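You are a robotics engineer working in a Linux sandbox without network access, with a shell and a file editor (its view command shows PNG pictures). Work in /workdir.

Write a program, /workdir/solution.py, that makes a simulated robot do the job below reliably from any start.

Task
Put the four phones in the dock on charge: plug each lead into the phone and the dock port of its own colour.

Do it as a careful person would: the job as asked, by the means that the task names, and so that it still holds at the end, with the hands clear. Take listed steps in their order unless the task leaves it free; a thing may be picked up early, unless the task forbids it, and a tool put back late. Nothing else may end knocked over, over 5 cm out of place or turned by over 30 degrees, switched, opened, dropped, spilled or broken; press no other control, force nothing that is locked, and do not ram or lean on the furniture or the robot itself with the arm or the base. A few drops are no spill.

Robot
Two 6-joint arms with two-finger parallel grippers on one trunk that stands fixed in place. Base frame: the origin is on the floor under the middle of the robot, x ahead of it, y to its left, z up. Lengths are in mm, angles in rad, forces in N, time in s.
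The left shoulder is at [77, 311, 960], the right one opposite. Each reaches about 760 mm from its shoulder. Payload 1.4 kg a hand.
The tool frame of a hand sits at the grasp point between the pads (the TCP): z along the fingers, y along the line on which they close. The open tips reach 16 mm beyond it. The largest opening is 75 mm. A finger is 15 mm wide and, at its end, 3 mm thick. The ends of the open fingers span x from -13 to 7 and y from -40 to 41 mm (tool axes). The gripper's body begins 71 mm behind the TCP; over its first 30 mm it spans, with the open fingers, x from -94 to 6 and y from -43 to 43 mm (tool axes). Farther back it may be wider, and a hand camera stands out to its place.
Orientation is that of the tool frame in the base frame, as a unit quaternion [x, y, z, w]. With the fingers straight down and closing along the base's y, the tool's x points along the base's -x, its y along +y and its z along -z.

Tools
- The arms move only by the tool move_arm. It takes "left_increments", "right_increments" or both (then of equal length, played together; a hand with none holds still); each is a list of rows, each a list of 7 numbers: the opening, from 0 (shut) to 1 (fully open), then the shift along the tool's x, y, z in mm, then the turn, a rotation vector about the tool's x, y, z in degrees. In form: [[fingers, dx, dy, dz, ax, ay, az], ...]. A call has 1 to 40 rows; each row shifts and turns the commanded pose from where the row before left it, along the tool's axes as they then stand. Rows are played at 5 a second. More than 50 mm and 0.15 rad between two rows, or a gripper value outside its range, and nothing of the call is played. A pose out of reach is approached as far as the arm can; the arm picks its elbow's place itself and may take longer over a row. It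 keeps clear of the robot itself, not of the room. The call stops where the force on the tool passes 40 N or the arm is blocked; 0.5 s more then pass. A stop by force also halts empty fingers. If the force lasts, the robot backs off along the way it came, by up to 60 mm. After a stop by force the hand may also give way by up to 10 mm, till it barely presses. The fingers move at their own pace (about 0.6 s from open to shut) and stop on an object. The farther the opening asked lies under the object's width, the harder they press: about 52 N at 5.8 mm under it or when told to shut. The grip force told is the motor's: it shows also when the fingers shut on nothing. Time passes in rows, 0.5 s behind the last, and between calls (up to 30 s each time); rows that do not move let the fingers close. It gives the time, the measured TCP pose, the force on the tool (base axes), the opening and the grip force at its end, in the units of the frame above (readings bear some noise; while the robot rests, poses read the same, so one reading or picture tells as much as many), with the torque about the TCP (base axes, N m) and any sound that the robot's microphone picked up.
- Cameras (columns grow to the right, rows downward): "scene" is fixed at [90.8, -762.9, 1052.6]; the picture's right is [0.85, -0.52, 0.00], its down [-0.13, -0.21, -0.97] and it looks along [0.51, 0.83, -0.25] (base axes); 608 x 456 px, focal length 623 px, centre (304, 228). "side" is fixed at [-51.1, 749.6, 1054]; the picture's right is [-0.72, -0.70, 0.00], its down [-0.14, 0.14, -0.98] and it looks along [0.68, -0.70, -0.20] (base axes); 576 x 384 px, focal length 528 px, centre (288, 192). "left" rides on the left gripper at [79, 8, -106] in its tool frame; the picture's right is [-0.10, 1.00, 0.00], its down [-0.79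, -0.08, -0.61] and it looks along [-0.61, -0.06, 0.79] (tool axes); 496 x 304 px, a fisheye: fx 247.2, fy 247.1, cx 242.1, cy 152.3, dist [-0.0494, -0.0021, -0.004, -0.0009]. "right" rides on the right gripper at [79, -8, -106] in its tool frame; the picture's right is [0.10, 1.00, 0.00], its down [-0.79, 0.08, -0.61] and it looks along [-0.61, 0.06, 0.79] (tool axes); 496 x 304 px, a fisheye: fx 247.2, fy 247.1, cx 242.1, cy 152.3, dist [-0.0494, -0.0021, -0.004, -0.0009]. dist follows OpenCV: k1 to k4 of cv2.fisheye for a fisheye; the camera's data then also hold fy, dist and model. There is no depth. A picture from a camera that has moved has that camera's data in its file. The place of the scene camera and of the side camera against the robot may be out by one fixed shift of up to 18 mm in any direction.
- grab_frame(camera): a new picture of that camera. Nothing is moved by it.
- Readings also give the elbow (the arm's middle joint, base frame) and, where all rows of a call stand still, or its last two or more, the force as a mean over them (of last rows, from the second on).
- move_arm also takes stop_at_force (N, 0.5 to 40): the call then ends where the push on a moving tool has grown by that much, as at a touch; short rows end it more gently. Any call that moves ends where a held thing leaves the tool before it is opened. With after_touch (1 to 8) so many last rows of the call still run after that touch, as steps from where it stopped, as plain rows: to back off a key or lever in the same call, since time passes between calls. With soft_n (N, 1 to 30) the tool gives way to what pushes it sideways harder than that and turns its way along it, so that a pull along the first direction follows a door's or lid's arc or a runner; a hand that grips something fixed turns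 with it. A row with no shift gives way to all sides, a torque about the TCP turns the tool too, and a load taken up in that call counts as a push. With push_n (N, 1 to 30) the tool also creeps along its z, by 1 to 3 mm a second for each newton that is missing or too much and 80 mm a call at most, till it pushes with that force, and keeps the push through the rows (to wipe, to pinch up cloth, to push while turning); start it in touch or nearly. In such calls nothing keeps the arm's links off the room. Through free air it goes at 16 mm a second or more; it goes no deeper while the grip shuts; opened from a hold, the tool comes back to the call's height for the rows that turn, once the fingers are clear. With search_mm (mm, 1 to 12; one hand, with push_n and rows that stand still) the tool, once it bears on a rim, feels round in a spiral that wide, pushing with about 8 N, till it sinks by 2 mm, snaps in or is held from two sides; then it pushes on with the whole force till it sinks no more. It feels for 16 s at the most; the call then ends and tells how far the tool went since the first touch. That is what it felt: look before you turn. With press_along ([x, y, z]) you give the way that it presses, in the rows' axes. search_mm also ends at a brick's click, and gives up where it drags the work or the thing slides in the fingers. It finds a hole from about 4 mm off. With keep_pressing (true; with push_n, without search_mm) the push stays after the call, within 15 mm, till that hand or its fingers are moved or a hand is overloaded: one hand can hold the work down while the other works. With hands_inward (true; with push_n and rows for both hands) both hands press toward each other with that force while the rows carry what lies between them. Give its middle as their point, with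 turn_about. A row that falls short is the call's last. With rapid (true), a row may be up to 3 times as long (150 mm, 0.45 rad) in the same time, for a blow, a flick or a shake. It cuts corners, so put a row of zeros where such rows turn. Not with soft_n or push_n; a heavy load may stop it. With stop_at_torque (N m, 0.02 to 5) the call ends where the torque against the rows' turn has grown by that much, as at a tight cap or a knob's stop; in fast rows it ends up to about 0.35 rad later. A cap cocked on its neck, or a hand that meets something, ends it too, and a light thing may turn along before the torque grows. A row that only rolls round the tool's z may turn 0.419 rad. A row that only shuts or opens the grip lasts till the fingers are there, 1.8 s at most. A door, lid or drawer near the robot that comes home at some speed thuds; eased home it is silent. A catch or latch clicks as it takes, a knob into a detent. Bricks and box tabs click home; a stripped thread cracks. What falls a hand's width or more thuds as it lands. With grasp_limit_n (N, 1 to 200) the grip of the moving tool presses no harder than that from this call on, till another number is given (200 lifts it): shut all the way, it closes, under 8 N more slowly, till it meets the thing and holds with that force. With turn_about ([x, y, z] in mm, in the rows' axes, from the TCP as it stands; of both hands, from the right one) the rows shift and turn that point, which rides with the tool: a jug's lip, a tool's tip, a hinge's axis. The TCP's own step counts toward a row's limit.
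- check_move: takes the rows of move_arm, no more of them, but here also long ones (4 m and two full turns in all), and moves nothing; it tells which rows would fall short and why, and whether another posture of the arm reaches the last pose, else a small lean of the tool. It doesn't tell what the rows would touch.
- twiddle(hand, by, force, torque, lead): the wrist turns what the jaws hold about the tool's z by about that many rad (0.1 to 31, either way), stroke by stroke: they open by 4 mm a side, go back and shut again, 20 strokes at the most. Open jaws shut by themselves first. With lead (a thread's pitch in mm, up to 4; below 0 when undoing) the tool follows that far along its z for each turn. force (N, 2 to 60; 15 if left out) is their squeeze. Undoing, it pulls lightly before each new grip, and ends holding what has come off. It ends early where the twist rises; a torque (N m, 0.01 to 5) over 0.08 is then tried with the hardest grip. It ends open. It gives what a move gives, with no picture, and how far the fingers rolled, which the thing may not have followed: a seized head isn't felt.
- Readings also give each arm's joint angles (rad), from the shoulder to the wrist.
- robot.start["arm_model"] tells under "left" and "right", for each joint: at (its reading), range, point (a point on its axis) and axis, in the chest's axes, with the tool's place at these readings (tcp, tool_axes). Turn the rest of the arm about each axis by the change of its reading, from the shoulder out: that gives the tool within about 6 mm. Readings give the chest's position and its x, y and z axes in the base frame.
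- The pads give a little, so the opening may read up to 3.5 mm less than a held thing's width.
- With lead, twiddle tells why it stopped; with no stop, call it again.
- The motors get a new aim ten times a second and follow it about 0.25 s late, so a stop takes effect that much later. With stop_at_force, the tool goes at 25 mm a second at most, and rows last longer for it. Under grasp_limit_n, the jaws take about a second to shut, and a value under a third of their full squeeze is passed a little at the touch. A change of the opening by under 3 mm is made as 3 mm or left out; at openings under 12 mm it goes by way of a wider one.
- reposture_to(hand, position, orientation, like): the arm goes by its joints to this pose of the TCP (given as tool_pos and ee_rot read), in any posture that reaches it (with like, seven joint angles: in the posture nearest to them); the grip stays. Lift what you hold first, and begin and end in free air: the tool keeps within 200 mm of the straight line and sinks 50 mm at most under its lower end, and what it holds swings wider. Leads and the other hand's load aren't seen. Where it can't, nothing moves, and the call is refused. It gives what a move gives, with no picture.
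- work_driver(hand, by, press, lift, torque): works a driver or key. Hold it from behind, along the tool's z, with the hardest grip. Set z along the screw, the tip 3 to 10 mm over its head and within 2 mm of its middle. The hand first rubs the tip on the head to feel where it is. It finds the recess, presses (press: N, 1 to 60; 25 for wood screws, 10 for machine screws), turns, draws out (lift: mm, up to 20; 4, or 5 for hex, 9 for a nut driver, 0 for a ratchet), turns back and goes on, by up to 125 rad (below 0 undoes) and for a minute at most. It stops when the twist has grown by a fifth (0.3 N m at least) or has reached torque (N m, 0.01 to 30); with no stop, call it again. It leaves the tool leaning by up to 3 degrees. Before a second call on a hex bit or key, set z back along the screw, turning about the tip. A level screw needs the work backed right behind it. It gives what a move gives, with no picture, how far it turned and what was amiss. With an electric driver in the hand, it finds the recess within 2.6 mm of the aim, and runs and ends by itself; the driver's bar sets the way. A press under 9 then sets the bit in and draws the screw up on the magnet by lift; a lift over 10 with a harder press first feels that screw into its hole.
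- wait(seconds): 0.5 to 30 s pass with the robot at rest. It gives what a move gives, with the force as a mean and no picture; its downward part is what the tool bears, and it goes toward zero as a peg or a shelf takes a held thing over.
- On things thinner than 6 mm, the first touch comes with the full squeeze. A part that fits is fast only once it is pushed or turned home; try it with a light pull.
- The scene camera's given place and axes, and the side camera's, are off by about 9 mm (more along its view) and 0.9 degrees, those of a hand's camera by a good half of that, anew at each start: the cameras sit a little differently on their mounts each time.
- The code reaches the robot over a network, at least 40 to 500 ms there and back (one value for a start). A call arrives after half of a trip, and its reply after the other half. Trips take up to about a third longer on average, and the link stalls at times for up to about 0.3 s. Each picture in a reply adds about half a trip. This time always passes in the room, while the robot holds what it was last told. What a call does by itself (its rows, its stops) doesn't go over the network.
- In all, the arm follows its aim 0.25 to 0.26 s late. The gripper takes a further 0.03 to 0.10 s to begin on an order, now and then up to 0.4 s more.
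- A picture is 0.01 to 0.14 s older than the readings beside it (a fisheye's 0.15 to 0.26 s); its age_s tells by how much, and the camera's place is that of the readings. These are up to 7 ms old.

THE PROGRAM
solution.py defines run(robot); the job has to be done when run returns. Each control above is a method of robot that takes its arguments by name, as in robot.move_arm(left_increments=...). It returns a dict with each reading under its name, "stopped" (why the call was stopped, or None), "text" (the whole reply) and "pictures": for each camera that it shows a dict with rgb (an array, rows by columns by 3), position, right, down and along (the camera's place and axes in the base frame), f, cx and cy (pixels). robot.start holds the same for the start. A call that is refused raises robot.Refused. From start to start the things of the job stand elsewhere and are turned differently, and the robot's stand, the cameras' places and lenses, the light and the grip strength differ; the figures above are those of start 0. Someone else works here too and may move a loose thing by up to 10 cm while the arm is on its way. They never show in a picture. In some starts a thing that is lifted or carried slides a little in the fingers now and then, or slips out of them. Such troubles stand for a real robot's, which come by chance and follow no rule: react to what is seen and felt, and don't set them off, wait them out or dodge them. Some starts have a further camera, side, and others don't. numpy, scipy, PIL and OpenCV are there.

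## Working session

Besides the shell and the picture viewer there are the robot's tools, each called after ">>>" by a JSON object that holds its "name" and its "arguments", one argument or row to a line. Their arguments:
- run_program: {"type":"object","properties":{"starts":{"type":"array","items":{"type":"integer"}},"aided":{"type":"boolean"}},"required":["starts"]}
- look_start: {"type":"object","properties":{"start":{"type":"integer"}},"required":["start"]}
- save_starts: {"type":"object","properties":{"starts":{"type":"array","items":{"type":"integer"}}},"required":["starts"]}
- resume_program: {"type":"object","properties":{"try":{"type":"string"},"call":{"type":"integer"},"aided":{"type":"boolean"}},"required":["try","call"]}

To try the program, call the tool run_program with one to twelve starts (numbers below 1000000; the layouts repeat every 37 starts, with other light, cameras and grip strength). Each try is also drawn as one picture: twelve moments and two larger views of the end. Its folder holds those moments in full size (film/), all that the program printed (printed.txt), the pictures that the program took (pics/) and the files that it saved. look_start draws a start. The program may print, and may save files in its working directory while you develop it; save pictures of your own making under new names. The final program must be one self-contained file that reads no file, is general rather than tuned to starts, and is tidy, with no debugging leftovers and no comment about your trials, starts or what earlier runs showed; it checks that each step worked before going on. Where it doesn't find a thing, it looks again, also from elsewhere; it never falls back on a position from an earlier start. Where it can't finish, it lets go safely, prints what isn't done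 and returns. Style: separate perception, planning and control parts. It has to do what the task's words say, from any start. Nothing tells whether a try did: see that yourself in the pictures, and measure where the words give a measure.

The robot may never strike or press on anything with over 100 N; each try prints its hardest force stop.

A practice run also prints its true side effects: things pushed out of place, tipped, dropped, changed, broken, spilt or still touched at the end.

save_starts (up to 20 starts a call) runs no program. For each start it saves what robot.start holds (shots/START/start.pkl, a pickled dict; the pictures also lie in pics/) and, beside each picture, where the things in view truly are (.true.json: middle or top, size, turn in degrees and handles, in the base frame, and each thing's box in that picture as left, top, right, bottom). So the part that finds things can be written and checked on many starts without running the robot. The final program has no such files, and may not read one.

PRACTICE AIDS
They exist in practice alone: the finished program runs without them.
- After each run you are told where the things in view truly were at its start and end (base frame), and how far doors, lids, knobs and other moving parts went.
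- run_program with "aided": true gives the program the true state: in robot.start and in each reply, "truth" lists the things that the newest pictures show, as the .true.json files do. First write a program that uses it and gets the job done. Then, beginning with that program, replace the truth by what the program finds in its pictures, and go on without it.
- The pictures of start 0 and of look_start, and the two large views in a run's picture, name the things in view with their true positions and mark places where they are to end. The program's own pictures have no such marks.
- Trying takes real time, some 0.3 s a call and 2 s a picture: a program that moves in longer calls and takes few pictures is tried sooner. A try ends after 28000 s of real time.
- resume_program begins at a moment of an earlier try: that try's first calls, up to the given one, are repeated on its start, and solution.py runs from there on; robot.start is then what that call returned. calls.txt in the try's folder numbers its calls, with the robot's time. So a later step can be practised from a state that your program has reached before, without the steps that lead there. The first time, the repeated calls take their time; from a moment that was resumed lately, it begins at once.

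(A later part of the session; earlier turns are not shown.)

```bash
cd /workdir; cat src/f_job.py
```

```text
# ======================================================================================
# The job
# ======================================================================================

# The inner leads go first, so that no plug is carried past the plugs of another lead.
SLOT_ORDER = (1, 0, 2, 3)
ROUNDS, TRIES_A_ROUND, VAIN_VIEWS = 3, 10, 3
# How far the dock is moved: back from the robot, off a cord under its side, off one under its rear corner, and in all.
BACK_PUSH, SIDE_PUSH, CORNER_CARRY, DOCK_LEEWAY = 35.0, 22.0, 28.0, 40.0
# How far a plug may seem to stand out; more is allowed once it has been pressed home, as phones have some play.
HOME_TOLERANCE, LATCHED_TOLERANCE = 1.5, 3.2


def persist(step, *arguments):
    """Do a step that the job cannot do without, beginning anew a few times if it goes wrong."""
    for _ in range(3):
        with contextlib.suppress(Trouble):
            return step(*arguments)
    return step(*arguments)


class Job:
    """Each arm plugs in the leads on its side while the other holds the dock."""

    def __init__(self, robot):
        self.dock = Dock()
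        self.left, self.right = Arm(robot, "left", self.dock), Arm(robot, "right", self.dock)
        self.left.partner, self.right.partner = self.right, self.left
        self.takers = {(slot, shape): self.own_arm(slot) for slot in range(4) for shape in (WIDE, SLIM)}
        self.plugged = set()
        self.tried, self.combs, self.found_at = [], 0, None

    def own_arm(self, slot):
        return self.left if DOCK_PORTS_Y[slot] > 0 else self.right

    def loose(self, slot):
        return [shape for shape in (WIDE, SLIM) if (slot, shape) not in self.plugged]

    def find_dock(self):
        for arm in (self.left, self.right):
            locate_dock(arm)
            park(arm)
        self.found_at = level(*(self.left.calibration.state + self.right.calibration.state)[Calibration.DOCK] / 2)

    def settle_dock(self):
        """Push the phones back, which slide forward when the dock is moved, and find it anew."""
        seat_phones(self.left)
        seat_phones(self.right)
        self.find_dock()

    def make_room(self, home):
        """Push the dock back if the hands do not fit between it and the robot; off its middle if it has been turned."""
        for _ in range(2):
            back, aside, _ = moved(home, self.left.calibration.dock, DOCK_DEPTH / 2 * X_AXIS)
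            leeway = min(BACK_PUSH, np.sqrt(max(0, DOCK_LEEWAY ** 2 - aside ** 2))) - back
            distance = min(plan_room([self.own_arm(slot) for slot in range(4)]), leeway)
            if distance < 8:
                return
            off_middle = np.clip(6 * heading(invert(home) @ self.left.calibration.dock), -41, 41)
            with self.attempt():
                push_dock(self.left, hand_pose((-12, off_middle, 25), 0, 30), X_AXIS, distance)
                self.settle_dock()

    def take_dock_off(self, slot):
        """Move the dock aside if it stands on the cord of a lead."""
        arm, sightings = self.own_arm(slot), []
        for pose in survey_poses(DOCK_PORTS_Y[slot], False)[:3]:
            arm.fly_near(pose)
            known = self.look_for_lead(arm, slot, sightings)
            if len(known) == 2:
                break
        depth, x = run_under_dock(known.values())
        if depth > 0 and x > DOCK_DEPTH / 2:
            home = self.found_at
            for _ in range(3):
                distance = CORNER_CARRY + arm.sign * moved(home, self.found_at, (x, arm.sign * DOCK_HALF_WIDTH, 0))[1]
                if distance > 12:
                    with self.attempt():
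                        lift_dock(arm, distance)
                        self.find_dock()
        elif depth > -CORD_WIDTH:
            push_dock(arm, hand_at(level(70, arm.sign * (DOCK_HALF_WIDTH + 3), 26), 10, -arm.sign * 25), -arm.sign * Y_AXIS, SIDE_PUSH)
            self.find_dock()

    def take_lead_off(self, upper, lower):
        """Lay a lead aside if it lies over the cord of another."""
        arm, sightings = self.own_arm(upper), []
        arm.fly_near(survey_poses(DOCK_PORTS_Y[upper], False)[0])
        plugs = self.look_for_lead(arm, upper, sightings).values()
        plug = next((plug for plug in plugs if plug.bench.lies_over(plug, self.dock.paints[lower])), None)
        if plug:
            arm.fly_near(hand_pose(plug.pose[:3, 3] + (-125, 0, 125), 0, 0))
            grip = plan_lift(arm, plug._replace(bench=BenchMap(arm.look(), arm.camera, self.dock.boxes(), plug.pose[:3, 3], 200)))
            if grip:
                arm.fly(shifted(grip.hand, HOVER_HEIGHT * Z_AXIS), grip.opening)
                self.use(arm, upper, grip)

    def get_ready(self):
        """Find the dock, free the inner leads of what lies on them, and make room for the hands."""
        persist(self.right.fly_near, hand_pose((330, -400, 230), 0, 10))
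        persist(self.find_dock)
        home = self.left.calibration.dock
        for inner, outer in ((1, 0), (2, 3)):
            with self.attempt():
                self.take_lead_off(outer, inner)
            with self.attempt():
                self.take_dock_off(inner)
            persist(park, self.own_arm(inner))
        if apart(home, self.left.calibration.dock) > 6:
            with self.attempt():
                self.settle_dock()
        self.make_room(home)

    def share_out_ports(self):
        """A port that is out of its arm's reach goes to the other arm."""
        for (slot, shape), arm in self.takers.items():
            port = port_pose(slot, shape)
            if not serves(arm, shape, port) and serves(arm.partner, shape, port):
                self.takers[slot, shape] = arm.partner

    def look_for_lead(self, arm, slot, sightings, near=None):
        """Look ahead, or at a plug near the hand, and bring the sightings of a lead's lying plugs up to date.

        Returns the likeliest of them by shape.
        """
        picture = arm.look()
        middle, radius = (near.pose[:3, 3], 110) if near else (arm.camera[:3, 3] + 140 * X_AXIS, 260)
        bench = BenchMap(picture, arm.camera, self.dock.boxes(), middle, radius)
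        seen = find_plugs(picture, arm.camera, bench, self.dock.paints[slot], self.loose(slot))
        sightings[:] = merge_sightings(sightings, seen, bench)
        return {plug.shape: plug for plug in best_reading(sightings, lambda plug: plug.quality - 0.37 + 60 / plug.distance)}

    def grips(self, arm, slot, known, fussy):
        """The ways to go on with a lead's lying plugs, the best first; None for those that don't work.

        The plug next to the dock should go first: the cord keeps its bend, and so it lies down without a loop.
        A plug that is the other arm's to take is only brought within its reach.
        """
        plugs, movable = sorted(known.values(), key=lambda plug: abs(plug.pose[1, 3])), []
        for plug, uncrowded in itertools.product(plugs, (True, False) if fussy else (False,)):
            taker, port = self.takers[slot, plug.shape], port_pose(slot, plug.shape)
            if taker is arm:
                yield plan_grip(arm, plug, port, uncrowded)
                approaches = (port_approach(plug.shape, port, tilt, 4) for tilt in reversed(GRIP_TILTS[plug.shape]))
                if not any(arm.can_reach(*route(arm.hand, hand)) for hand in approaches):
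                    continue
            elif is_easy(taker, plug.shape, flat(plug.pose, plug.shape.height / 2)):
                return
            movable.append((arm, taker, plug, [other for other in plugs if other is not plug], uncrowded))
            yield plan_shift(*movable[-1])
            yield plan_draw(*movable[-1], PULL)
        yield from (plan_draw(*move, HOOK) for move in movable)

    def is_worth_trying(self, grip):
        return grip is not None and sum(old.kind == grip.kind and coincide(old.plug, grip.plug) for old in self.tried) < 2

    def approach_lead(self, arm, slot, fussy):
        """Find a lead's loose plugs and hover over the best grip. Returns it, or None if a few views show none."""
        sightings, poses, vain_views = [], survey_poses(DOCK_PORTS_Y[slot], len(self.loose(slot)) == 1), 0
        park(arm.partner)
        for pose in poses:
            arm.fly_near(pose)
            known = self.look_for_lead(arm, slot, sightings)
            for _ in range(5):
                if len(known) < len(self.loose(slot)) and pose is not poses[-1]:
                    break
                grip = next(filter(self.is_worth_trying, self.grips(arm, slot, known, fussy)), None)
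                if grip is None:
                    vain_views += 1
                    break
                arm.fly(shifted(grip.hand, HOVER_HEIGHT * Z_AXIS), grip.opening)
                if grip.kind in (PLUG_IN, SHIFT):
                    known = self.look_for_lead(arm, slot, sightings, grip.plug)
                    grip = follow_plug(arm, grip, known.get(grip.plug.shape))
                if grip:
                    return grip
            if vain_views == VAIN_VIEWS:
                break
        return None

    def let_go_in_port(self, slot, shape):
        arm = self.takers[slot, shape]
        self.dock.occupied.add((slot, shape))
        arm.set_opening(shape.width + 8)
        park(arm.partner)
        arm.move(shifted(arm.hand, HOVER_HEIGHT * Z_AXIS), speed=60)

    def plug_in(self, slot, shape, held):
        """Carry the held plug to its port and plug it in. One that is held badly is laid down there with its cord slack."""
        arm, port, snaps = self.takers[slot, shape], port_pose(slot, shape), self.dock.snaps
        tethered = len(self.loose(slot)) == 1
        try:
            arm.move(shifted(arm.hand, SLIDE_HEIGHT * Z_AXIS), speed=40)
            arm.move(*plan_carry(arm, shape, held, port, tethered))
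            check_hold(arm, shape)
            hold_dock(arm.partner, port[1, 3])
            insert(arm, shape, self.dock.paints[slot], held, port)
        except Trouble:
            if arm.width > 2:
                put_down(arm, plan_rest(arm, *arm.load, port, tethered))
            raise
        if self.dock.snaps > snaps:
            self.dock.latched.add((slot, shape))
        self.let_go_in_port(slot, shape)

    def push_home(self, slot, shape, out):
        """Push a plug home that stands out of its port by this much."""
        arm, port = self.takers[slot, shape], port_pose(slot, shape)
        hold_dock(arm.partner, port[1, 3])
        try:
            push_in(arm, shape, grasp_in_port(arm, shape, shifted(port, -out * X_AXIS)), port, STRAIGHT_PUSHES)
            self.dock.latched.add((slot, shape))
        finally:
            self.let_go_in_port(slot, shape)

    def stand_out(self, slot, shape):
        """Look how far a plug stands out of its port: 0 if it is home, None if it is not seen in the port."""
        arm, port = self.takers[slot, shape], port_pose(slot, shape)
        tolerance, views = (LATCHED_TOLERANCE, 1) if (slot, shape) in self.dock.latched else (HOME_TOLERANCE, 2)
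        outs, sighted = [], False
        park(arm.partner)
        for pose in port_views(arm.sign, port[1, 3]):
            arm.fly_near(pose)
            with contextlib.suppress(Trouble):
                picture, sighted = sight_dock(arm), True
                out = find_seated_plug(picture, invert(arm.sighting.pose), shape, self.dock.paints[slot], port)
                outs += [] if out is None else [out]
            if sum(out < tolerance for out in outs) >= views:
                return 0
        if not sighted:
            raise Trouble("the dock is not where it was")
        return max(np.median(outs), tolerance) if outs else None

    def verify(self, slot, shape):
        """See whether a plug is home, and push it home if it stands out."""
        out = self.stand_out(slot, shape)
        self.plugged.discard((slot, shape))
        if out:
            self.push_home(slot, shape, out)
            out = self.stand_out(slot, shape)
        if out is None:
            self.dock.occupied.discard((slot, shape))
        elif out == 0:
            self.plugged.add((slot, shape))

    def verify_all(self):
        self.dock.popped = False
        for slot, shape in sorted(self.plugged):
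            with self.attempt():
                self.verify(slot, shape)

    def recover(self):
        """Bring both hands clear, and find the dock anew if it has moved."""
        for arm in (self.left, self.right):
            park(arm)
        self.left.fly_near(hand_pose((-30, 100, 150), 0, 5))
        dock = self.left.calibration.dock
        self.left.look(2.0)
        sighted = self.left.sighting is not None
        park(self.left)
        corners = np.outer((1, -1), DOCK_HALF_WIDTH * Y_AXIS)
        if not sighted or np.linalg.norm(moved(dock, self.left.calibration.dock, corners), axis=1).max() > 7:
            self.find_dock()

    @contextlib.contextmanager
    def attempt(self):
        """Tell of a step that goes wrong, and get ready to go on."""
        try:
            yield
        except Trouble as trouble:
            print(f"Setback: {trouble}.")
            persist(self.recover)

    def use(self, arm, slot, grip):
        """Do what a grip was planned for, from just above it."""
        self.tried.append(grip)
        if grip.kind == PLUG_IN:
            self.plug_in(slot, grip.plug.shape, pick_up(arm, grip))
            self.verify(slot, grip.plug.shape)
        elif grip.kind == HOOK:
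            rake(arm, [grip.hand, *grip.way[1:-1]])
        else:
            (pick_up if grip.kind == SHIFT else pinch_cord)(arm, grip)
            put_down(arm, grip.way)

    def comb_out(self, slot):
        """Bring out the loose end of a lead whose other end is plugged in. Returns whether there was a way to."""
        arm = self.own_arm(slot)
        way = next((plan_comb(arm, slot, shape) for shape in (WIDE, SLIM) if (slot, shape) in self.plugged), None)
        if way is None or self.combs >= 2:
            return False
        self.combs += 1
        park(arm.partner)
        arm.fly(shifted(way[0], HOVER_HEIGHT * Z_AXIS), 0)
        rake(arm, way)
        return True

    def advance(self, slot, fussy):
        """Plug in one end of a lead, or move it so that this can be done. Returns whether there was a way to."""
        for shape in self.loose(slot):
            if (slot, shape) in self.dock.occupied:
                self.verify(slot, shape)
                return True
        for arm in dict.fromkeys([self.own_arm(slot)] + [self.takers[slot, shape] for shape in self.loose(slot)]):
            grip = self.approach_lead(arm, slot, fussy)
            if grip:
                self.use(arm, slot, grip)
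                return True
        return self.comb_out(slot)

    def connect(self, slot):
        """Plug in both ends of a lead, as far as that can be done now."""
        self.tried, self.combs, tries = [], 0, 0
        for _ in range(TRIES_A_ROUND):
            self.share_out_ports()
            if self.dock.popped:
                self.verify_all()
            loose = len(self.loose(slot))
            with self.attempt():
                if not loose or not self.advance(slot, tries < 2):
                    return
            tries = tries + 1 if len(self.loose(slot)) == loose else 0

    def work(self):
        self.get_ready()
        for _ in range(ROUNDS):
            for slot in SLOT_ORDER:
                self.connect(slot)
            self.verify_all()
            if len(self.plugged) == 8:
                return

    def finish(self):
        """Take the hands clear and tell what is left undone."""
        for arm in (self.left, self.right):
            with contextlib.suppress(Trouble):
                persist(park, arm)
        for slot in range(4):
            lead = f"the {COLOURS[self.dock.paints[slot]]} lead" if self.dock.paints else f"lead {slot + 1}"
            for shape in self.loose(slot):
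                print(f"Not done: the {shape.name} plug of {lead} is not in its port.")


def run(robot):
    job = Job(robot)
    try:
        job.work()
    except (Trouble, robot.Refused) as trouble:
        print(f"Giving up: {trouble}.")
    job.finish()
```

```bash
cd /workdir; cat src/e_control.py
```

```text
# ======================================================================================
# Control
# ======================================================================================

HOLD_FORCE = 23.0
# Force and pitch of the pushes on a plug, one after another; the last ones rock a plug that jams.
STRAIGHT_PUSHES = ((6, 0), (10, 0), (13, 0), (15, 0), (17, 0), (19, 0), (21, 0))
ROCKING_PUSHES = ((20, 4), (20, -4), (22, 8), (22, -8), (23, 0))
# A tip that has not gone on into its port at this force stands on the rim.
ENTRY_FORCE = 17
# A hand that is seen this far beyond home has slid along the plug; one that is only felt so far beyond it drives the dock away.
SLIP_LIMIT, GIVE_LIMIT = 4.0, 12.0
AIM_OFFSETS = ((0, -0.3), (0, -1.5), (0, 1.2), (1.5, -0.3), (-1.5, -0.3))
# The hand makes up for so much pitch of a plug in its fingers.
PITCH_LIMIT = 14.0
# A hand that touches the bench lies about this much higher than the camera makes it.
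TOUCH_HEIGHT = 1.0
# How much less than its width the opening reads on a plug.
PAD_GIVE = 1.2
# How far the fingertips give way for each newton across them, unseen by the motors.
HAND_GIVE = 0.3
# How far a hand that carries the dock by its wall goes before the dock follows.
PINCH_GIVE = 10.0
# An arm that falls short of its way by no more than this goes on.
SHORTFALL_LIMIT = 14.0


class Arm:
    """One arm with its gripper and camera, moved by true hand poses in the dock frame."""

    def __init__(self, robot, side, dock):
        self.robot, self.side, self.dock = robot, side, dock
        self.sign = 1 if side == "left" else -1
        self.chain = Chain(robot.start, side)
        self.calibration = Calibration(self.chain, level(0, 0, BENCH_HEIGHT))
        self.partner = self.sighting = self.load = self.braced = None
        self.opening, self.adrift = FULL_OPENING, False
        self.note(robot.start)
        self.command = self.read
        self.mount = self.given_mount = invert(self.read) @ Picture(robot.start["pictures"][side]).read_pose

    def note(self, reply):
        tool = frame(Rotation.from_quat(reply[self.side + "_ee_rot"]).as_matrix(), reply[self.side + "_tool_pos"])
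        self.read = tool @ frame(origin=TIP_CORNER)
        self.posture = list(reply[self.side + "_joint angles"])
        self.angles = self.chain.inverse(self.read, np.array(self.posture)[Chain.JOINTS])[0]
        self.width = reply[self.side + "_gripper_width"]
        self.force = np.array(reply[self.side + "_force"])

    @property
    def hand(self):
        return self.calibration.hand(self.angles)

    @property
    def shoulder(self):
        return carry(invert(self.calibration.dock), self.chain.points[0])

    @property
    def camera(self):
        return self.hand @ self.mount

    def reading_for(self, hand):
        return self.chain.forward(self.calibration.angles(hand, self.angles)[0])[0]

    def rows_through(self, readings, speed=None):
        """Rows that ease from pose to pose; without a speed, one long row for each."""
        rows, to_tool, angles = [], frame(origin=-TIP_CORNER), self.chain.inverse(self.command, self.angles)[0]
        for start, end in zip([self.command] + readings, readings):
            move = untwist(invert(start @ to_tool) @ end @ to_tool)
            before, angles = angles, self.chain.inverse(end, angles)[0]
            length = max(np.linalg.norm(move[:3]), 6 * np.linalg.norm(move[3:]), 300 * np.abs(angles - before).max())
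            count = 1 + int(8 * length / speed) if speed else 1
            shift = move[:3]
            for share in np.diff(-np.cos(np.linspace(0, np.pi, count + 1)) / 2):
                rows.append([self.opening / FULL_OPENING, *(share * shift).tolist(), *(share * move[3:]).tolist()])
                shift = shift @ twist([0, 0, 0, *share * move[3:]])[:3, :3]
        return rows

    def play(self, readings, speed=60, rest=2):
        """Send the arm through poses as its motors read them, then let it come to rest."""
        rows = self.rows_through(readings, speed) + [[self.opening / FULL_OPENING] + [0.0] * 6] * rest
        for first in range(0, len(rows), 40):
            before, call = self.read, rows[first:first + 40]
            reply = self.robot.move_arm(**{self.side + "_increments": call})
            self.note(reply)
            self.dock.hear(reply)
            for row in call:
                self.command = self.command @ frame(origin=-TIP_CORNER) @ twist(row[1:]) @ frame(origin=TIP_CORNER)
            went = untwist(invert(before) @ self.read)
            self.calibration.travel(np.linalg.norm(went[:3]) + 3 * np.linalg.norm(went[3:]))
            fell_short = "out of reach" in reply["text"]
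            self.adrift |= fell_short
            if reply["stopped"] or (fell_short and apart(self.read, self.command) > SHORTFALL_LIMIT):
                for arm in (self, self.partner) if reply["stopped"] else (self,):
                    arm.note(reply)
                    arm.command, arm.adrift = arm.read, True
                raise Trouble(f"the {self.side} arm stopped short ({reply['stopped'] or 'out of reach'})")
        if readings:
            self.command = readings[-1]

    def anchor(self):
        """After a stop the commanded pose is only roughly known: set it anew, in free air."""
        if self.adrift:
            self.command, self.adrift = self.read, False
            tool = self.command @ frame(origin=-TIP_CORNER)
            self.note(self.robot.reposture_to(hand=self.side, position=tool[:3, 3].tolist(), like=self.posture,
                                              orientation=Rotation.from_matrix(tool[:3, :3]).as_quat().tolist()))

    def move(self, *hands, speed=100):
        """Go through poses in free air; part of the lag that is left is allowed for from then on."""
        self.play([self.reading_for(hand) for hand in hands], speed, rest=4)
        self.command = shifted(self.command, (self.read[:3, 3] - self.command[:3, 3]) / 2)

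    def rise(self):
        """Lift a low hand straight up, leaning it otherwise on the way if the arm needs that."""
        if self.hand[2, 3] < TRAVEL_HEIGHT - 10:
            tops = [at_height(self.hand, TRAVEL_HEIGHT) @ twist([0, 0, 0, 0, turn, 0]) for turn in (0, 10, -10, 20, -20)]
            self.move(next(self.within_reach(tops), tops[0]), speed=230)

    def fly(self, hand, opening):
        """Go up, across and down to a pose; the fingers open wide only well above the things."""
        if opening > self.opening + 10:
            self.rise()
        self.opening = opening
        self.move(*route(self.hand, hand), speed=230)

    def spans(self, hand, bend=LEAST_ELBOW_BEND):
        """Whether the joints get to a pose with the elbow still bent and none at its end."""
        angles, miss = self.calibration.angles(hand, self.angles)
        return miss < 0.5 and angles[2] > bend and np.abs(angles[:, None] - self.chain.limits).min() > 0.06

    def can_reach(self, *hands, bend=LEAST_ELBOW_BEND):
        """Whether the arm gets through these poses without meeting the robot itself."""
        if not all(self.spans(hand, bend) for hand in hands):
            return False
        rows = self.rows_through([self.reading_for(hand) for hand in hands])
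        return "fall short" not in self.robot.check_move(**{self.side + "_increments": rows})["text"]

    def within_reach(self, hands):
        """Those of these poses that the arm can fly to, first the ones that it gets to with ease."""
        return (hand for bend in (EASY_ELBOW_BEND, LEAST_ELBOW_BEND) for hand in hands
                if self.can_reach(*route(self.hand, hand), bend=bend))

    def fly_near(self, hand):
        """Go with open fingers to a high pose, or as near to it as the arm gets with ease."""
        self.rise()
        easy = (self.shoulder + (330, -self.sign * 40, 0) - hand[:3, 3]) * (1, 1, 0)
        for share, lean in sorted(itertools.product(np.arange(0, 1, 0.08), range(0, 31, 3)), key=lambda way: way[0] + way[1] / 40):
            nearer = shifted(hand, share * easy) @ twist([0, 0, 0, 0, -lean, 0])
            if self.spans(shifted(nearer, 20 * X_AXIS), EASY_ELBOW_BEND) and self.can_reach(*route(self.hand, nearer)):
                return self.fly(nearer, FULL_OPENING)
        raise Trouble(f"the {self.side} arm has no way to go")

    def brace(self):
        """Before bearing on something, note the command and by how much the joints trail it."""
        self.braced = self.command, self.chain.inverse(self.command, self.angles)[0] - self.angles

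    def press(self, hand, force, point=(0, 0, 0)):
        """Bear with a force at a point of the hand, which is to have this pose under it.

        The joints are springs: each is aimed on by its unloaded lag and by its share of the load.
        """
        force = self.calibration.dock[:3, :3] @ force
        load = self.chain.forward(self.angles)[1].T @ np.r_[force, np.cross(self.read[:3, :3] @ point, force)]
        aim = self.calibration.angles(hand, self.angles)[0] + self.braced[1] + load / Chain.STIFFNESS
        self.play([self.chain.forward(aim)[0]])

    def ease_off(self, shift):
        """If the arm bears on something, take it back to where it was braced, and on by a shift."""
        if self.braced:
            command, self.braced = self.braced[0], None
            self.calibration.loosen_dock(1.5)
            self.play([shifted(command, self.calibration.dock[:3, :3] @ shift)], speed=50)

    def set_opening(self, opening):
        self.opening, self.load = opening, None
        self.play([], rest=3)

    def settle(self, hand, point=(0, 0, 0), tolerance=(1.0, 1.0, 1.0), tries=5):
        """Work off the joints' lag until a point of the hand is where this pose puts it, or meets something."""
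        free = self.force
        for _ in range(tries):
            miss = carry(hand, point) - carry(self.hand, point)
            there = np.all(np.abs(miss) < tolerance) and np.linalg.norm(untwist(invert(hand) @ self.hand)[3:]) < 1.2
            if there or np.linalg.norm(self.force - free) > 14:
                return
            self.play([self.reading_for(hand) @ invert(self.read) @ self.command], rest=1)

    def photograph(self):
        reply = self.robot.grab_frame(camera=self.side)
        self.dock.hear(reply)
        picture = Picture(reply["pictures"][self.side])
        picture.hide_fingers(invert(self.mount), self.width)
        if self.load:
            picture.hide(carry(invert(self.mount), plug_hull(*self.load)))
        return picture

    def look(self, play=0.5):
        """Take a picture; if it shows the dock, learn from it where the hand is."""
        self.calibration.loosen(play)
        picture, hand = self.photograph(), self.hand
        self.sighting = fit_dock(picture, hand, self.mount, self.calibration.doubt(self.angles),
                                 self.dock.paints, self.dock.plug_boxes())
        if self.sighting:
            self.calibration.absorb(self.angles, hand @ twist(self.sighting.values), self.sighting.information)
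        return picture


def locate_dock(arm):
    """Find the dock and where the camera sits on the hand, and calibrate the arm on both."""
    pictures = []
    for x, y, z, yaw, tilt in ((330, 90, 200, 0, 15), (330, -20, 220, 0, 20), (380, 120, 200, -10, 25), (300, 200, 240, -15, 10)):
        arm.calibration = Calibration(arm.chain, level(0, 0, BENCH_HEIGHT))
        arm.fly_near(hand_pose((x, arm.sign * y, z), arm.sign * yaw, tilt))
        found = search_dock(arm.photograph(), arm.read @ arm.mount)
        if found is None:
            continue
        arm.calibration = Calibration(arm.chain, found[0])
        mount = None
        while mount is None and len(pictures) < 6:
            arm.fly_near(hand_pose((20 - 15 * len(pictures), arm.sign * (300 + 20 * len(pictures)), 130), 0, 0))
            pictures.append(arm.photograph())
            mount = find_camera_mount(pictures, arm.given_mount)
        if mount is None:
            break
        arm.mount, arm.dock.paints = mount, found[1]
        sightings = 0
        for x, y, z, yaw, tilt in ((-30, 100, 150, 0, 5), (-20, 30, 130, 0, 15), (-10, 60, 105, 20, 25), (-15, 190, 105, -25, 10)):
            arm.fly_near(hand_pose((x, arm.sign * y, z), arm.sign * yaw, tilt))
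            arm.look()
            sightings += arm.sighting is not None
        if sightings >= 3 and arm.sighting:
            return
        pictures = pictures[-1:]
    raise Trouble(f"the {arm.side} camera did not find the dock")


def park(arm):
    """Take the load off the hand, lift it straight up and take it aside."""
    arm.ease_off(2 * X_AXIS)
    aside = hand_pose((20, arm.sign * max(300, arm.sign * arm.shoulder[1]), 150), 0, 5)
    if apart(arm.hand, aside) > 20:
        arm.fly_near(aside)
    arm.anchor()


def slide_dock(arm, start, way, distance, weight=0.0):
    """Take the braced hand along a way till the dock, met at start, has slid so far, pushing no harder than it takes.

    A hand that bears some of the dock's weight keeps its height. Another gives way upwards, since
    bearing down would make the dock stick and then lurch. Returns how far the dock seems to have gone.
    """
    force, lift, gone = 2.0, weight, (arm.hand - start)[:3, 3] @ way
    while gone - HAND_GIVE * force < distance - 2 and force < 30 and (arm.width > 1 or not weight):
        rise = 0 if weight else np.clip(arm.hand[2, 3] - start[2, 3], -4, 10)
        arm.press(shifted(start, (gone + 2) * way + rise * Z_AXIS), force * way + lift * Z_AXIS)
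        step = (arm.hand - start)[:3, 3] @ way - gone
        gone += step
        force += 2.0 * (step < 1.5) - 1.0 * (step > 3.5)
        lift = weight or np.clip(lift + 0.5 * (arm.force[2] + 2), -5, 16)
    arm.ease_off((gone - HAND_GIVE * force) * way)
    return gone - HAND_GIVE * force


def push_dock(arm, touching, way, distance):
    """Slide the dock with shut fingers that meet it at this pose."""
    before = shifted(touching, -7 * way)
    if not arm.can_reach(*route(arm.hand, before)):
        raise Trouble("there is no room to push the dock")
    arm.fly(at_height(before, 75), 0)
    sight_dock(arm)
    arm.move(before, speed=60)
    arm.brace()
    gone = slide_dock(arm, touching, way, distance)
    park(arm)
    for each in (arm, arm.partner):
        each.calibration.shift_dock(max(0, gone) * way)


def lift_dock(arm, distance):
    """Take the dock's rear wall by the corner, raise that a little and carry it away from the arm's side."""
    corner, way = np.array([DOCK_DEPTH - 2.5, arm.sign * (DOCK_HALF_WIDTH - 8.5), RAIL_TOP - 3]), -arm.sign * Y_AXIS
    view = next(arm.within_reach([hand_pose(corner + 25 * way + 30 * Z_AXIS, -arm.sign * 90, tilt) for tilt in (10, 17, 24)]), None)
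    if view is None:
        raise Trouble("the dock's corner is out of reach")
    hand = frame(view[:3, :3], corner)
    above = shifted(hand, 10 * Z_AXIS)
    arm.fly(view, FULL_OPENING)
    arm.opening = 18
    for _ in range(2):
        arm.look()
        arm.move(above)
        arm.settle(above, tolerance=(0.6, 0.6, 1))
    arm.brace()
    for height, force in ((5, 0), (1, 0), (0, 3), (0, 6)):
        arm.press(shifted(hand, height * Z_AXIS), -force * Z_AXIS)
    try:
        arm.set_opening(0)
        if not 3 < arm.width < 9:
            raise Trouble("the fingers missed the dock's wall")
        hand = arm.hand
        for force in (0, 6, 10, 13, 16, 19, 22):
            arm.press(at_height(hand, arm.hand[2, 3] + 1), force * Z_AXIS)
            if arm.hand[2, 3] - hand[2, 3] > 5 + HAND_GIVE * force:
                break
        slide_dock(arm, at_height(hand, arm.hand[2, 3]), way, distance + PINCH_GIVE, force)
    finally:
        arm.set_opening(18)
    park(arm)


def seat_phones(arm):
    """With open fingers, push the two phones on the arm's side back against the dock's rear wall."""
    touching = hand_pose((-10, arm.sign * RAILS_Y[1], PHONE_PORT_Z - 5), 0, 30)
    before = next(arm.within_reach([shifted(touching, -gap * X_AXIS) for gap in (26, 20, 14)]), None)
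    if before is not None:
        arm.fly(at_height(before, 75), FULL_OPENING)
        arm.look()
        arm.move(before, speed=60)
        arm.brace()
        for short, force in ((7, 0), (0, 2), (0, 5), (0, 8)):
            arm.press(shifted(touching, -short * X_AXIS), force * X_AXIS)
        park(arm)


def touch_bench(arm, hand):
    """Lower the fingertips from a little above this pose till they stand lightly on the bench."""
    above = shifted(hand, 6 * Z_AXIS)
    arm.move(above, speed=60)
    arm.settle(above)
    lag, free = invert(arm.read) @ arm.command, arm.force[2]
    for height in np.arange(2.0, -15, -2.0):
        before = arm.hand[2, 3]
        arm.play([arm.reading_for(shifted(hand, height * Z_AXIS)) @ lag], rest=1)
        behind, sunk, push = arm.hand[2, 3] - height, before - arm.hand[2, 3], arm.force[2] - free
        # A stretched arm sticks at first, so a stall counts only once the aim is under the bench; a folded one hardly stalls.
        if (height < 0 and behind > 2.6 and sunk < 1.2) or push > (10 if behind > 1 else 18):
            for relief in arm.hand[2, 3] + np.array([-1.0, 0.0, 1.0]):
                if arm.force[2] - free > 8 and relief > height:
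                    arm.play([arm.reading_for(at_height(hand, relief)) @ lag], rest=1)
            return
    raise Trouble("the fingers did not meet the bench")


def pick_up(arm, grip):
    """Take a lying plug from just above it. Returns its pose in the hand."""
    shape, paint, pose = grip.plug.shape, grip.plug.paint, grip.plug.pose
    stance = invert(flat(pose)) @ grip.hand
    hand = flat(pose) @ level(-2.5, 0, 0) @ stance
    for tries_left in (2, 1, 0):
        touch_bench(arm, hand)
        picture = arm.look()
        pose = at_height(pose, arm.hand[2, 3] - hand[2, 3] - TOUCH_HEIGHT + shape.height / 2)
        refined = refine_plug(picture, arm.camera, shape, paint, pose)
        if refined is not None:
            pose = refined
        elif paint_shown(picture, arm.camera, shape, paint, pose) < 0.5:
            raise Trouble("the plug is not between the fingers")
        hand = flat(pose) @ stance
        miss = (arm.hand[:3, 3] - hand[:3, 3]) @ flat(pose)[:3, :3]
        if (abs(miss[0]) < 2 and abs(miss[1]) < 3) or not tries_left:
            break
        arm.move(shifted(arm.hand, 6 * Z_AXIS), speed=60)
    # The closing pads turn the plug in line with them and draw it to their middle.
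    in_line = level(*stance[:2, 3], 0, 180 * round(heading(stance) / 180))
    bench = flat(arm.hand, arm.hand[2, 3] - hand[2, 3] - TOUCH_HEIGHT) @ invert(in_line)
    held = invert(arm.hand) @ bench @ level(-miss[0], 0, shape.height / 2)
    close_on(arm, shape, held, play=0.9 if grip.kind == PLUG_IN else 6.0)
    return held


def close_on(arm, shape, held, play=0.9):
    """Shut the fingers on a plug; open them again unless they feel its width or, if it stands on edge, its height."""
    opening = arm.opening
    arm.set_opening(0)
    width = arm.width + PAD_GIVE
    if min(abs(width - shape.width), abs(width - shape.height)) > play:
        arm.set_opening(opening)
        raise Trouble(f"the {shape.name} plug measured {width:.1f} mm between the fingers")
    arm.load = shape, held


def pinch_cord(arm, grip):
    """Take the cord of a lying plug from just above it."""
    site = flat(grip.hand)
    found = BenchMap(arm.look(), arm.camera, arm.dock.boxes(), site[:3, 3], 50).cord_near(grip.plug.paint, site)
    if found is None:
        raise Trouble("the cord is not where it was")
    hand = found @ invert(site) @ grip.hand
    if clearance(carry(hand, hand_hull(grip.opening)), arm.dock.boxes()) < 1:
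        raise Trouble("the cord lies too near the dock")
    touch_bench(arm, hand)
    arm.set_opening(0)


def put_down(arm, way):
    """Set down what the fingers hold at the end of a way, and lift them clear of it."""
    try:
        arm.move(*way[:-1])
        touch_bench(arm, way[-1])
    finally:
        arm.set_opening(arm.width + 10)
        arm.move(shifted(arm.hand, HOVER_HEIGHT * Z_AXIS))


def rake(arm, way):
    """From just above the first pose of a way, draw the shut fingertips lightly over the bench."""
    arm.look()
    touch_bench(arm, way[0])
    lag, rise = invert(arm.read) @ arm.command, (arm.hand[2, 3] - way[0][2, 3]) * Z_AXIS
    arm.play([arm.reading_for(shifted(hand, rise)) @ lag for hand in way[1:]], speed=80)
    arm.move(shifted(arm.hand, HOVER_HEIGHT * Z_AXIS))


def check_hold(arm, shape):
    if arm.width < shape.width - 4:
        raise Trouble("the plug is on edge in the fingers" if arm.width > shape.height - 3 else "the plug slipped out of the fingers")


def sight_dock(arm):
    """A picture that shows the dock where it is expected."""
    for play in (0.5, 2.0):
        picture = arm.look(play)
        if arm.sighting:
            return picture
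    raise Trouble("the dock is not where it was")


def examine_plug(arm, shape, paint, held, port):
    """The pose that a plug has in the hand now, after it was taken as held."""
    check_hold(arm, shape)
    now = find_held_plug(arm.look(), arm.mount, shape, paint, held)
    if now is None:
        raise Trouble("the plug does not show between the fingers")
    change = untwist(invert(held) @ now)
    arm.load = shape, held @ twist(change / max(1, abs(change[4]) / PITCH_LIMIT))
    if abs(change[4]) > PITCH_LIMIT or not can_plug_in(arm, shape, now, port):
        raise Trouble("the plug has tipped in the fingers")
    return now


def hold_dock(arm, port_y):
    """Press the dock down with shut fingers, so that it stays put while a plug is pushed in."""
    hand = next(arm.within_reach(hold_poses(arm, port_y)), None)
    if hand is None:
        raise Trouble("the other hand cannot reach the dock to hold it")
    above = shifted(hand, 16 * Z_AXIS)
    arm.fly(above, 0)
    arm.look()
    arm.settle(above, tolerance=(3, 1, 3))
    arm.brace()
    for share in (0, 0.5, 1):
        arm.press(at_height(hand, min(RAIL_TOP, arm.hand[2, 3])), -share * HOLD_FORCE * Z_AXIS)
    if arm.force[2] < HOLD_FORCE / 3:
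        raise Trouble("the holding hand does not bear on the dock")


def line_up(arm, shape, held, aim):
    """Bring the tip of the held plug onto the axis of a port, then just before it.

    Returns False if it meets the dock too early, as a plug does that has slid forward in the fingers.
    """
    gap = max(5.0, -carry(arm.hand @ held, shape.tip * X_AXIS)[0])
    arm.move(*(before_port(aim, shape, distance) @ invert(held) for distance in (gap, 5.0)), speed=60)
    sight_dock(arm)
    goal = before_port(aim, shape, 2.0) @ invert(held)
    for turn in range(6):
        arm.settle(goal, carry(held, shape.tip * X_AXIS), (1.0, 0.4, 0.4), tries=3)
        check_hold(arm, shape)
        sight_dock(arm)
        miss = untwist(invert(aim) @ arm.hand @ held @ level(shape.tip + 2.0, 0, 0))
        if np.all(np.abs(miss) < (1.5, 0.6, 0.7, 1.5, 1.5, 1.5)) or (turn >= 2 and miss[0] <= -2):
            break
    return miss[0] > -2


def push_in(arm, shape, held, aim, pushes):
    """Creep along a port till the plug's tip meets something, push with growing force till it
    snaps home, then take the force off. Returns whether the tip went into the port."""
    tip, snaps = carry(held, shape.tip * X_AXIS), arm.dock.snaps

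    def place():
        return carry(invert(aim) @ arm.hand, tip)

    def depth():
        return place()[0]

    def hand_for(goal, pitch=0, aside=(0, 0)):
        return aim @ twist([0, *aside, 0, pitch, 0]) @ level(goal - shape.tip, 0, 0) @ invert(held)

    for goal in depth() + np.arange(1.5, 7, 1.5):
        arm.brace()
        depths = [depth()]
        arm.settle(hand_for(goal), tip, (0.6, 0.4, 0.4), tries=2)
        if depth() < goal - 1 or depth() > 3:
            break
    calibration, entered, trim = copy.deepcopy(arm.calibration), depth() > 4, np.zeros(3)
    with contextlib.suppress(Trouble):
        for force, pitch in pushes:
            if pitch and depths[-1] > shape.tip - 0.7:
                break
            # The port guides the plug: the hand follows it rather than bear against its sides.
            aside, push = np.clip(place()[1:], (-1.5, -2.5), (1.5, 0.5)), np.array([force, 0, -2.0 * entered])
            arm.press(hand_for(np.clip(depths[-1], 0, shape.tip) + 1.5, pitch, aside), push + trim, tip)
            if arm.dock.snaps > snaps:
                break
            arm.look(1.5)
            if arm.sighting or depth() > shape.tip + GIVE_LIMIT:
                depths.append(depth())
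                if depths[-1] > shape.tip + SLIP_LIMIT:
                    entered &= not arm.sighting
                    break
                entered |= depths[-1] > min(max(depths[1], 0) + 1.2, 4.5)
                if force >= ENTRY_FORCE and not entered:
                    break
            # Make up for what the felt push lacks; a hand that bears upwards would tip the plug and jam it.
            lacking = push + arm.force @ arm.calibration.dock[:3, :3]
            trim = np.clip(trim + 0.6 * (lacking - np.clip(lacking, -1.5, 1.5)), (0, 0, -18), (9, 0, 0))
    if arm.dock.snaps > snaps:
        entered, depths[1:] = True, [shape.tip]
    arm.calibration = calibration
    # The joints' friction leaves the fingers a little high when the load comes off.
    arm.ease_off((depths[-1] - depths[0] if entered else -2, 0, -1))
    return entered


def insert(arm, shape, paint, held, port):
    """Plug the held plug in, trying again a little aside where it meets the rim."""
    plain_view = arm.hand
    for y, z in AIM_OFFSETS:
        aim = shifted(port, (0, y, z))
        now = examine_plug(arm, shape, paint, held, port)
        if not line_up(arm, shape, now, aim):
            arm.move(before_port(aim, shape, 10) @ invert(now), plain_view, speed=60)
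            break
        if push_in(arm, shape, now, aim, STRAIGHT_PUSHES + ROCKING_PUSHES):
            return
        arm.move(before_port(aim, shape, 5) @ invert(now), plain_view, speed=60)
        arm.settle(plain_view, tolerance=(3, 5, 3), tries=2)
    raise Trouble("the plug would not go in")


def grasp_in_port(arm, shape, pose):
    """Take hold of a plug that stands part way in its port. Returns its pose in the hand."""
    held = holding(shape, GRIP_TILTS[shape][-1])
    hand = pose @ invert(held)
    for height in (60, 14):
        arm.fly(shifted(hand, height * Z_AXIS), shape.width + 8)
        arm.look()
    sight_dock(arm)
    arm.move(hand, speed=60)
    arm.settle(hand)
    close_on(arm, shape, held)
    return held
```

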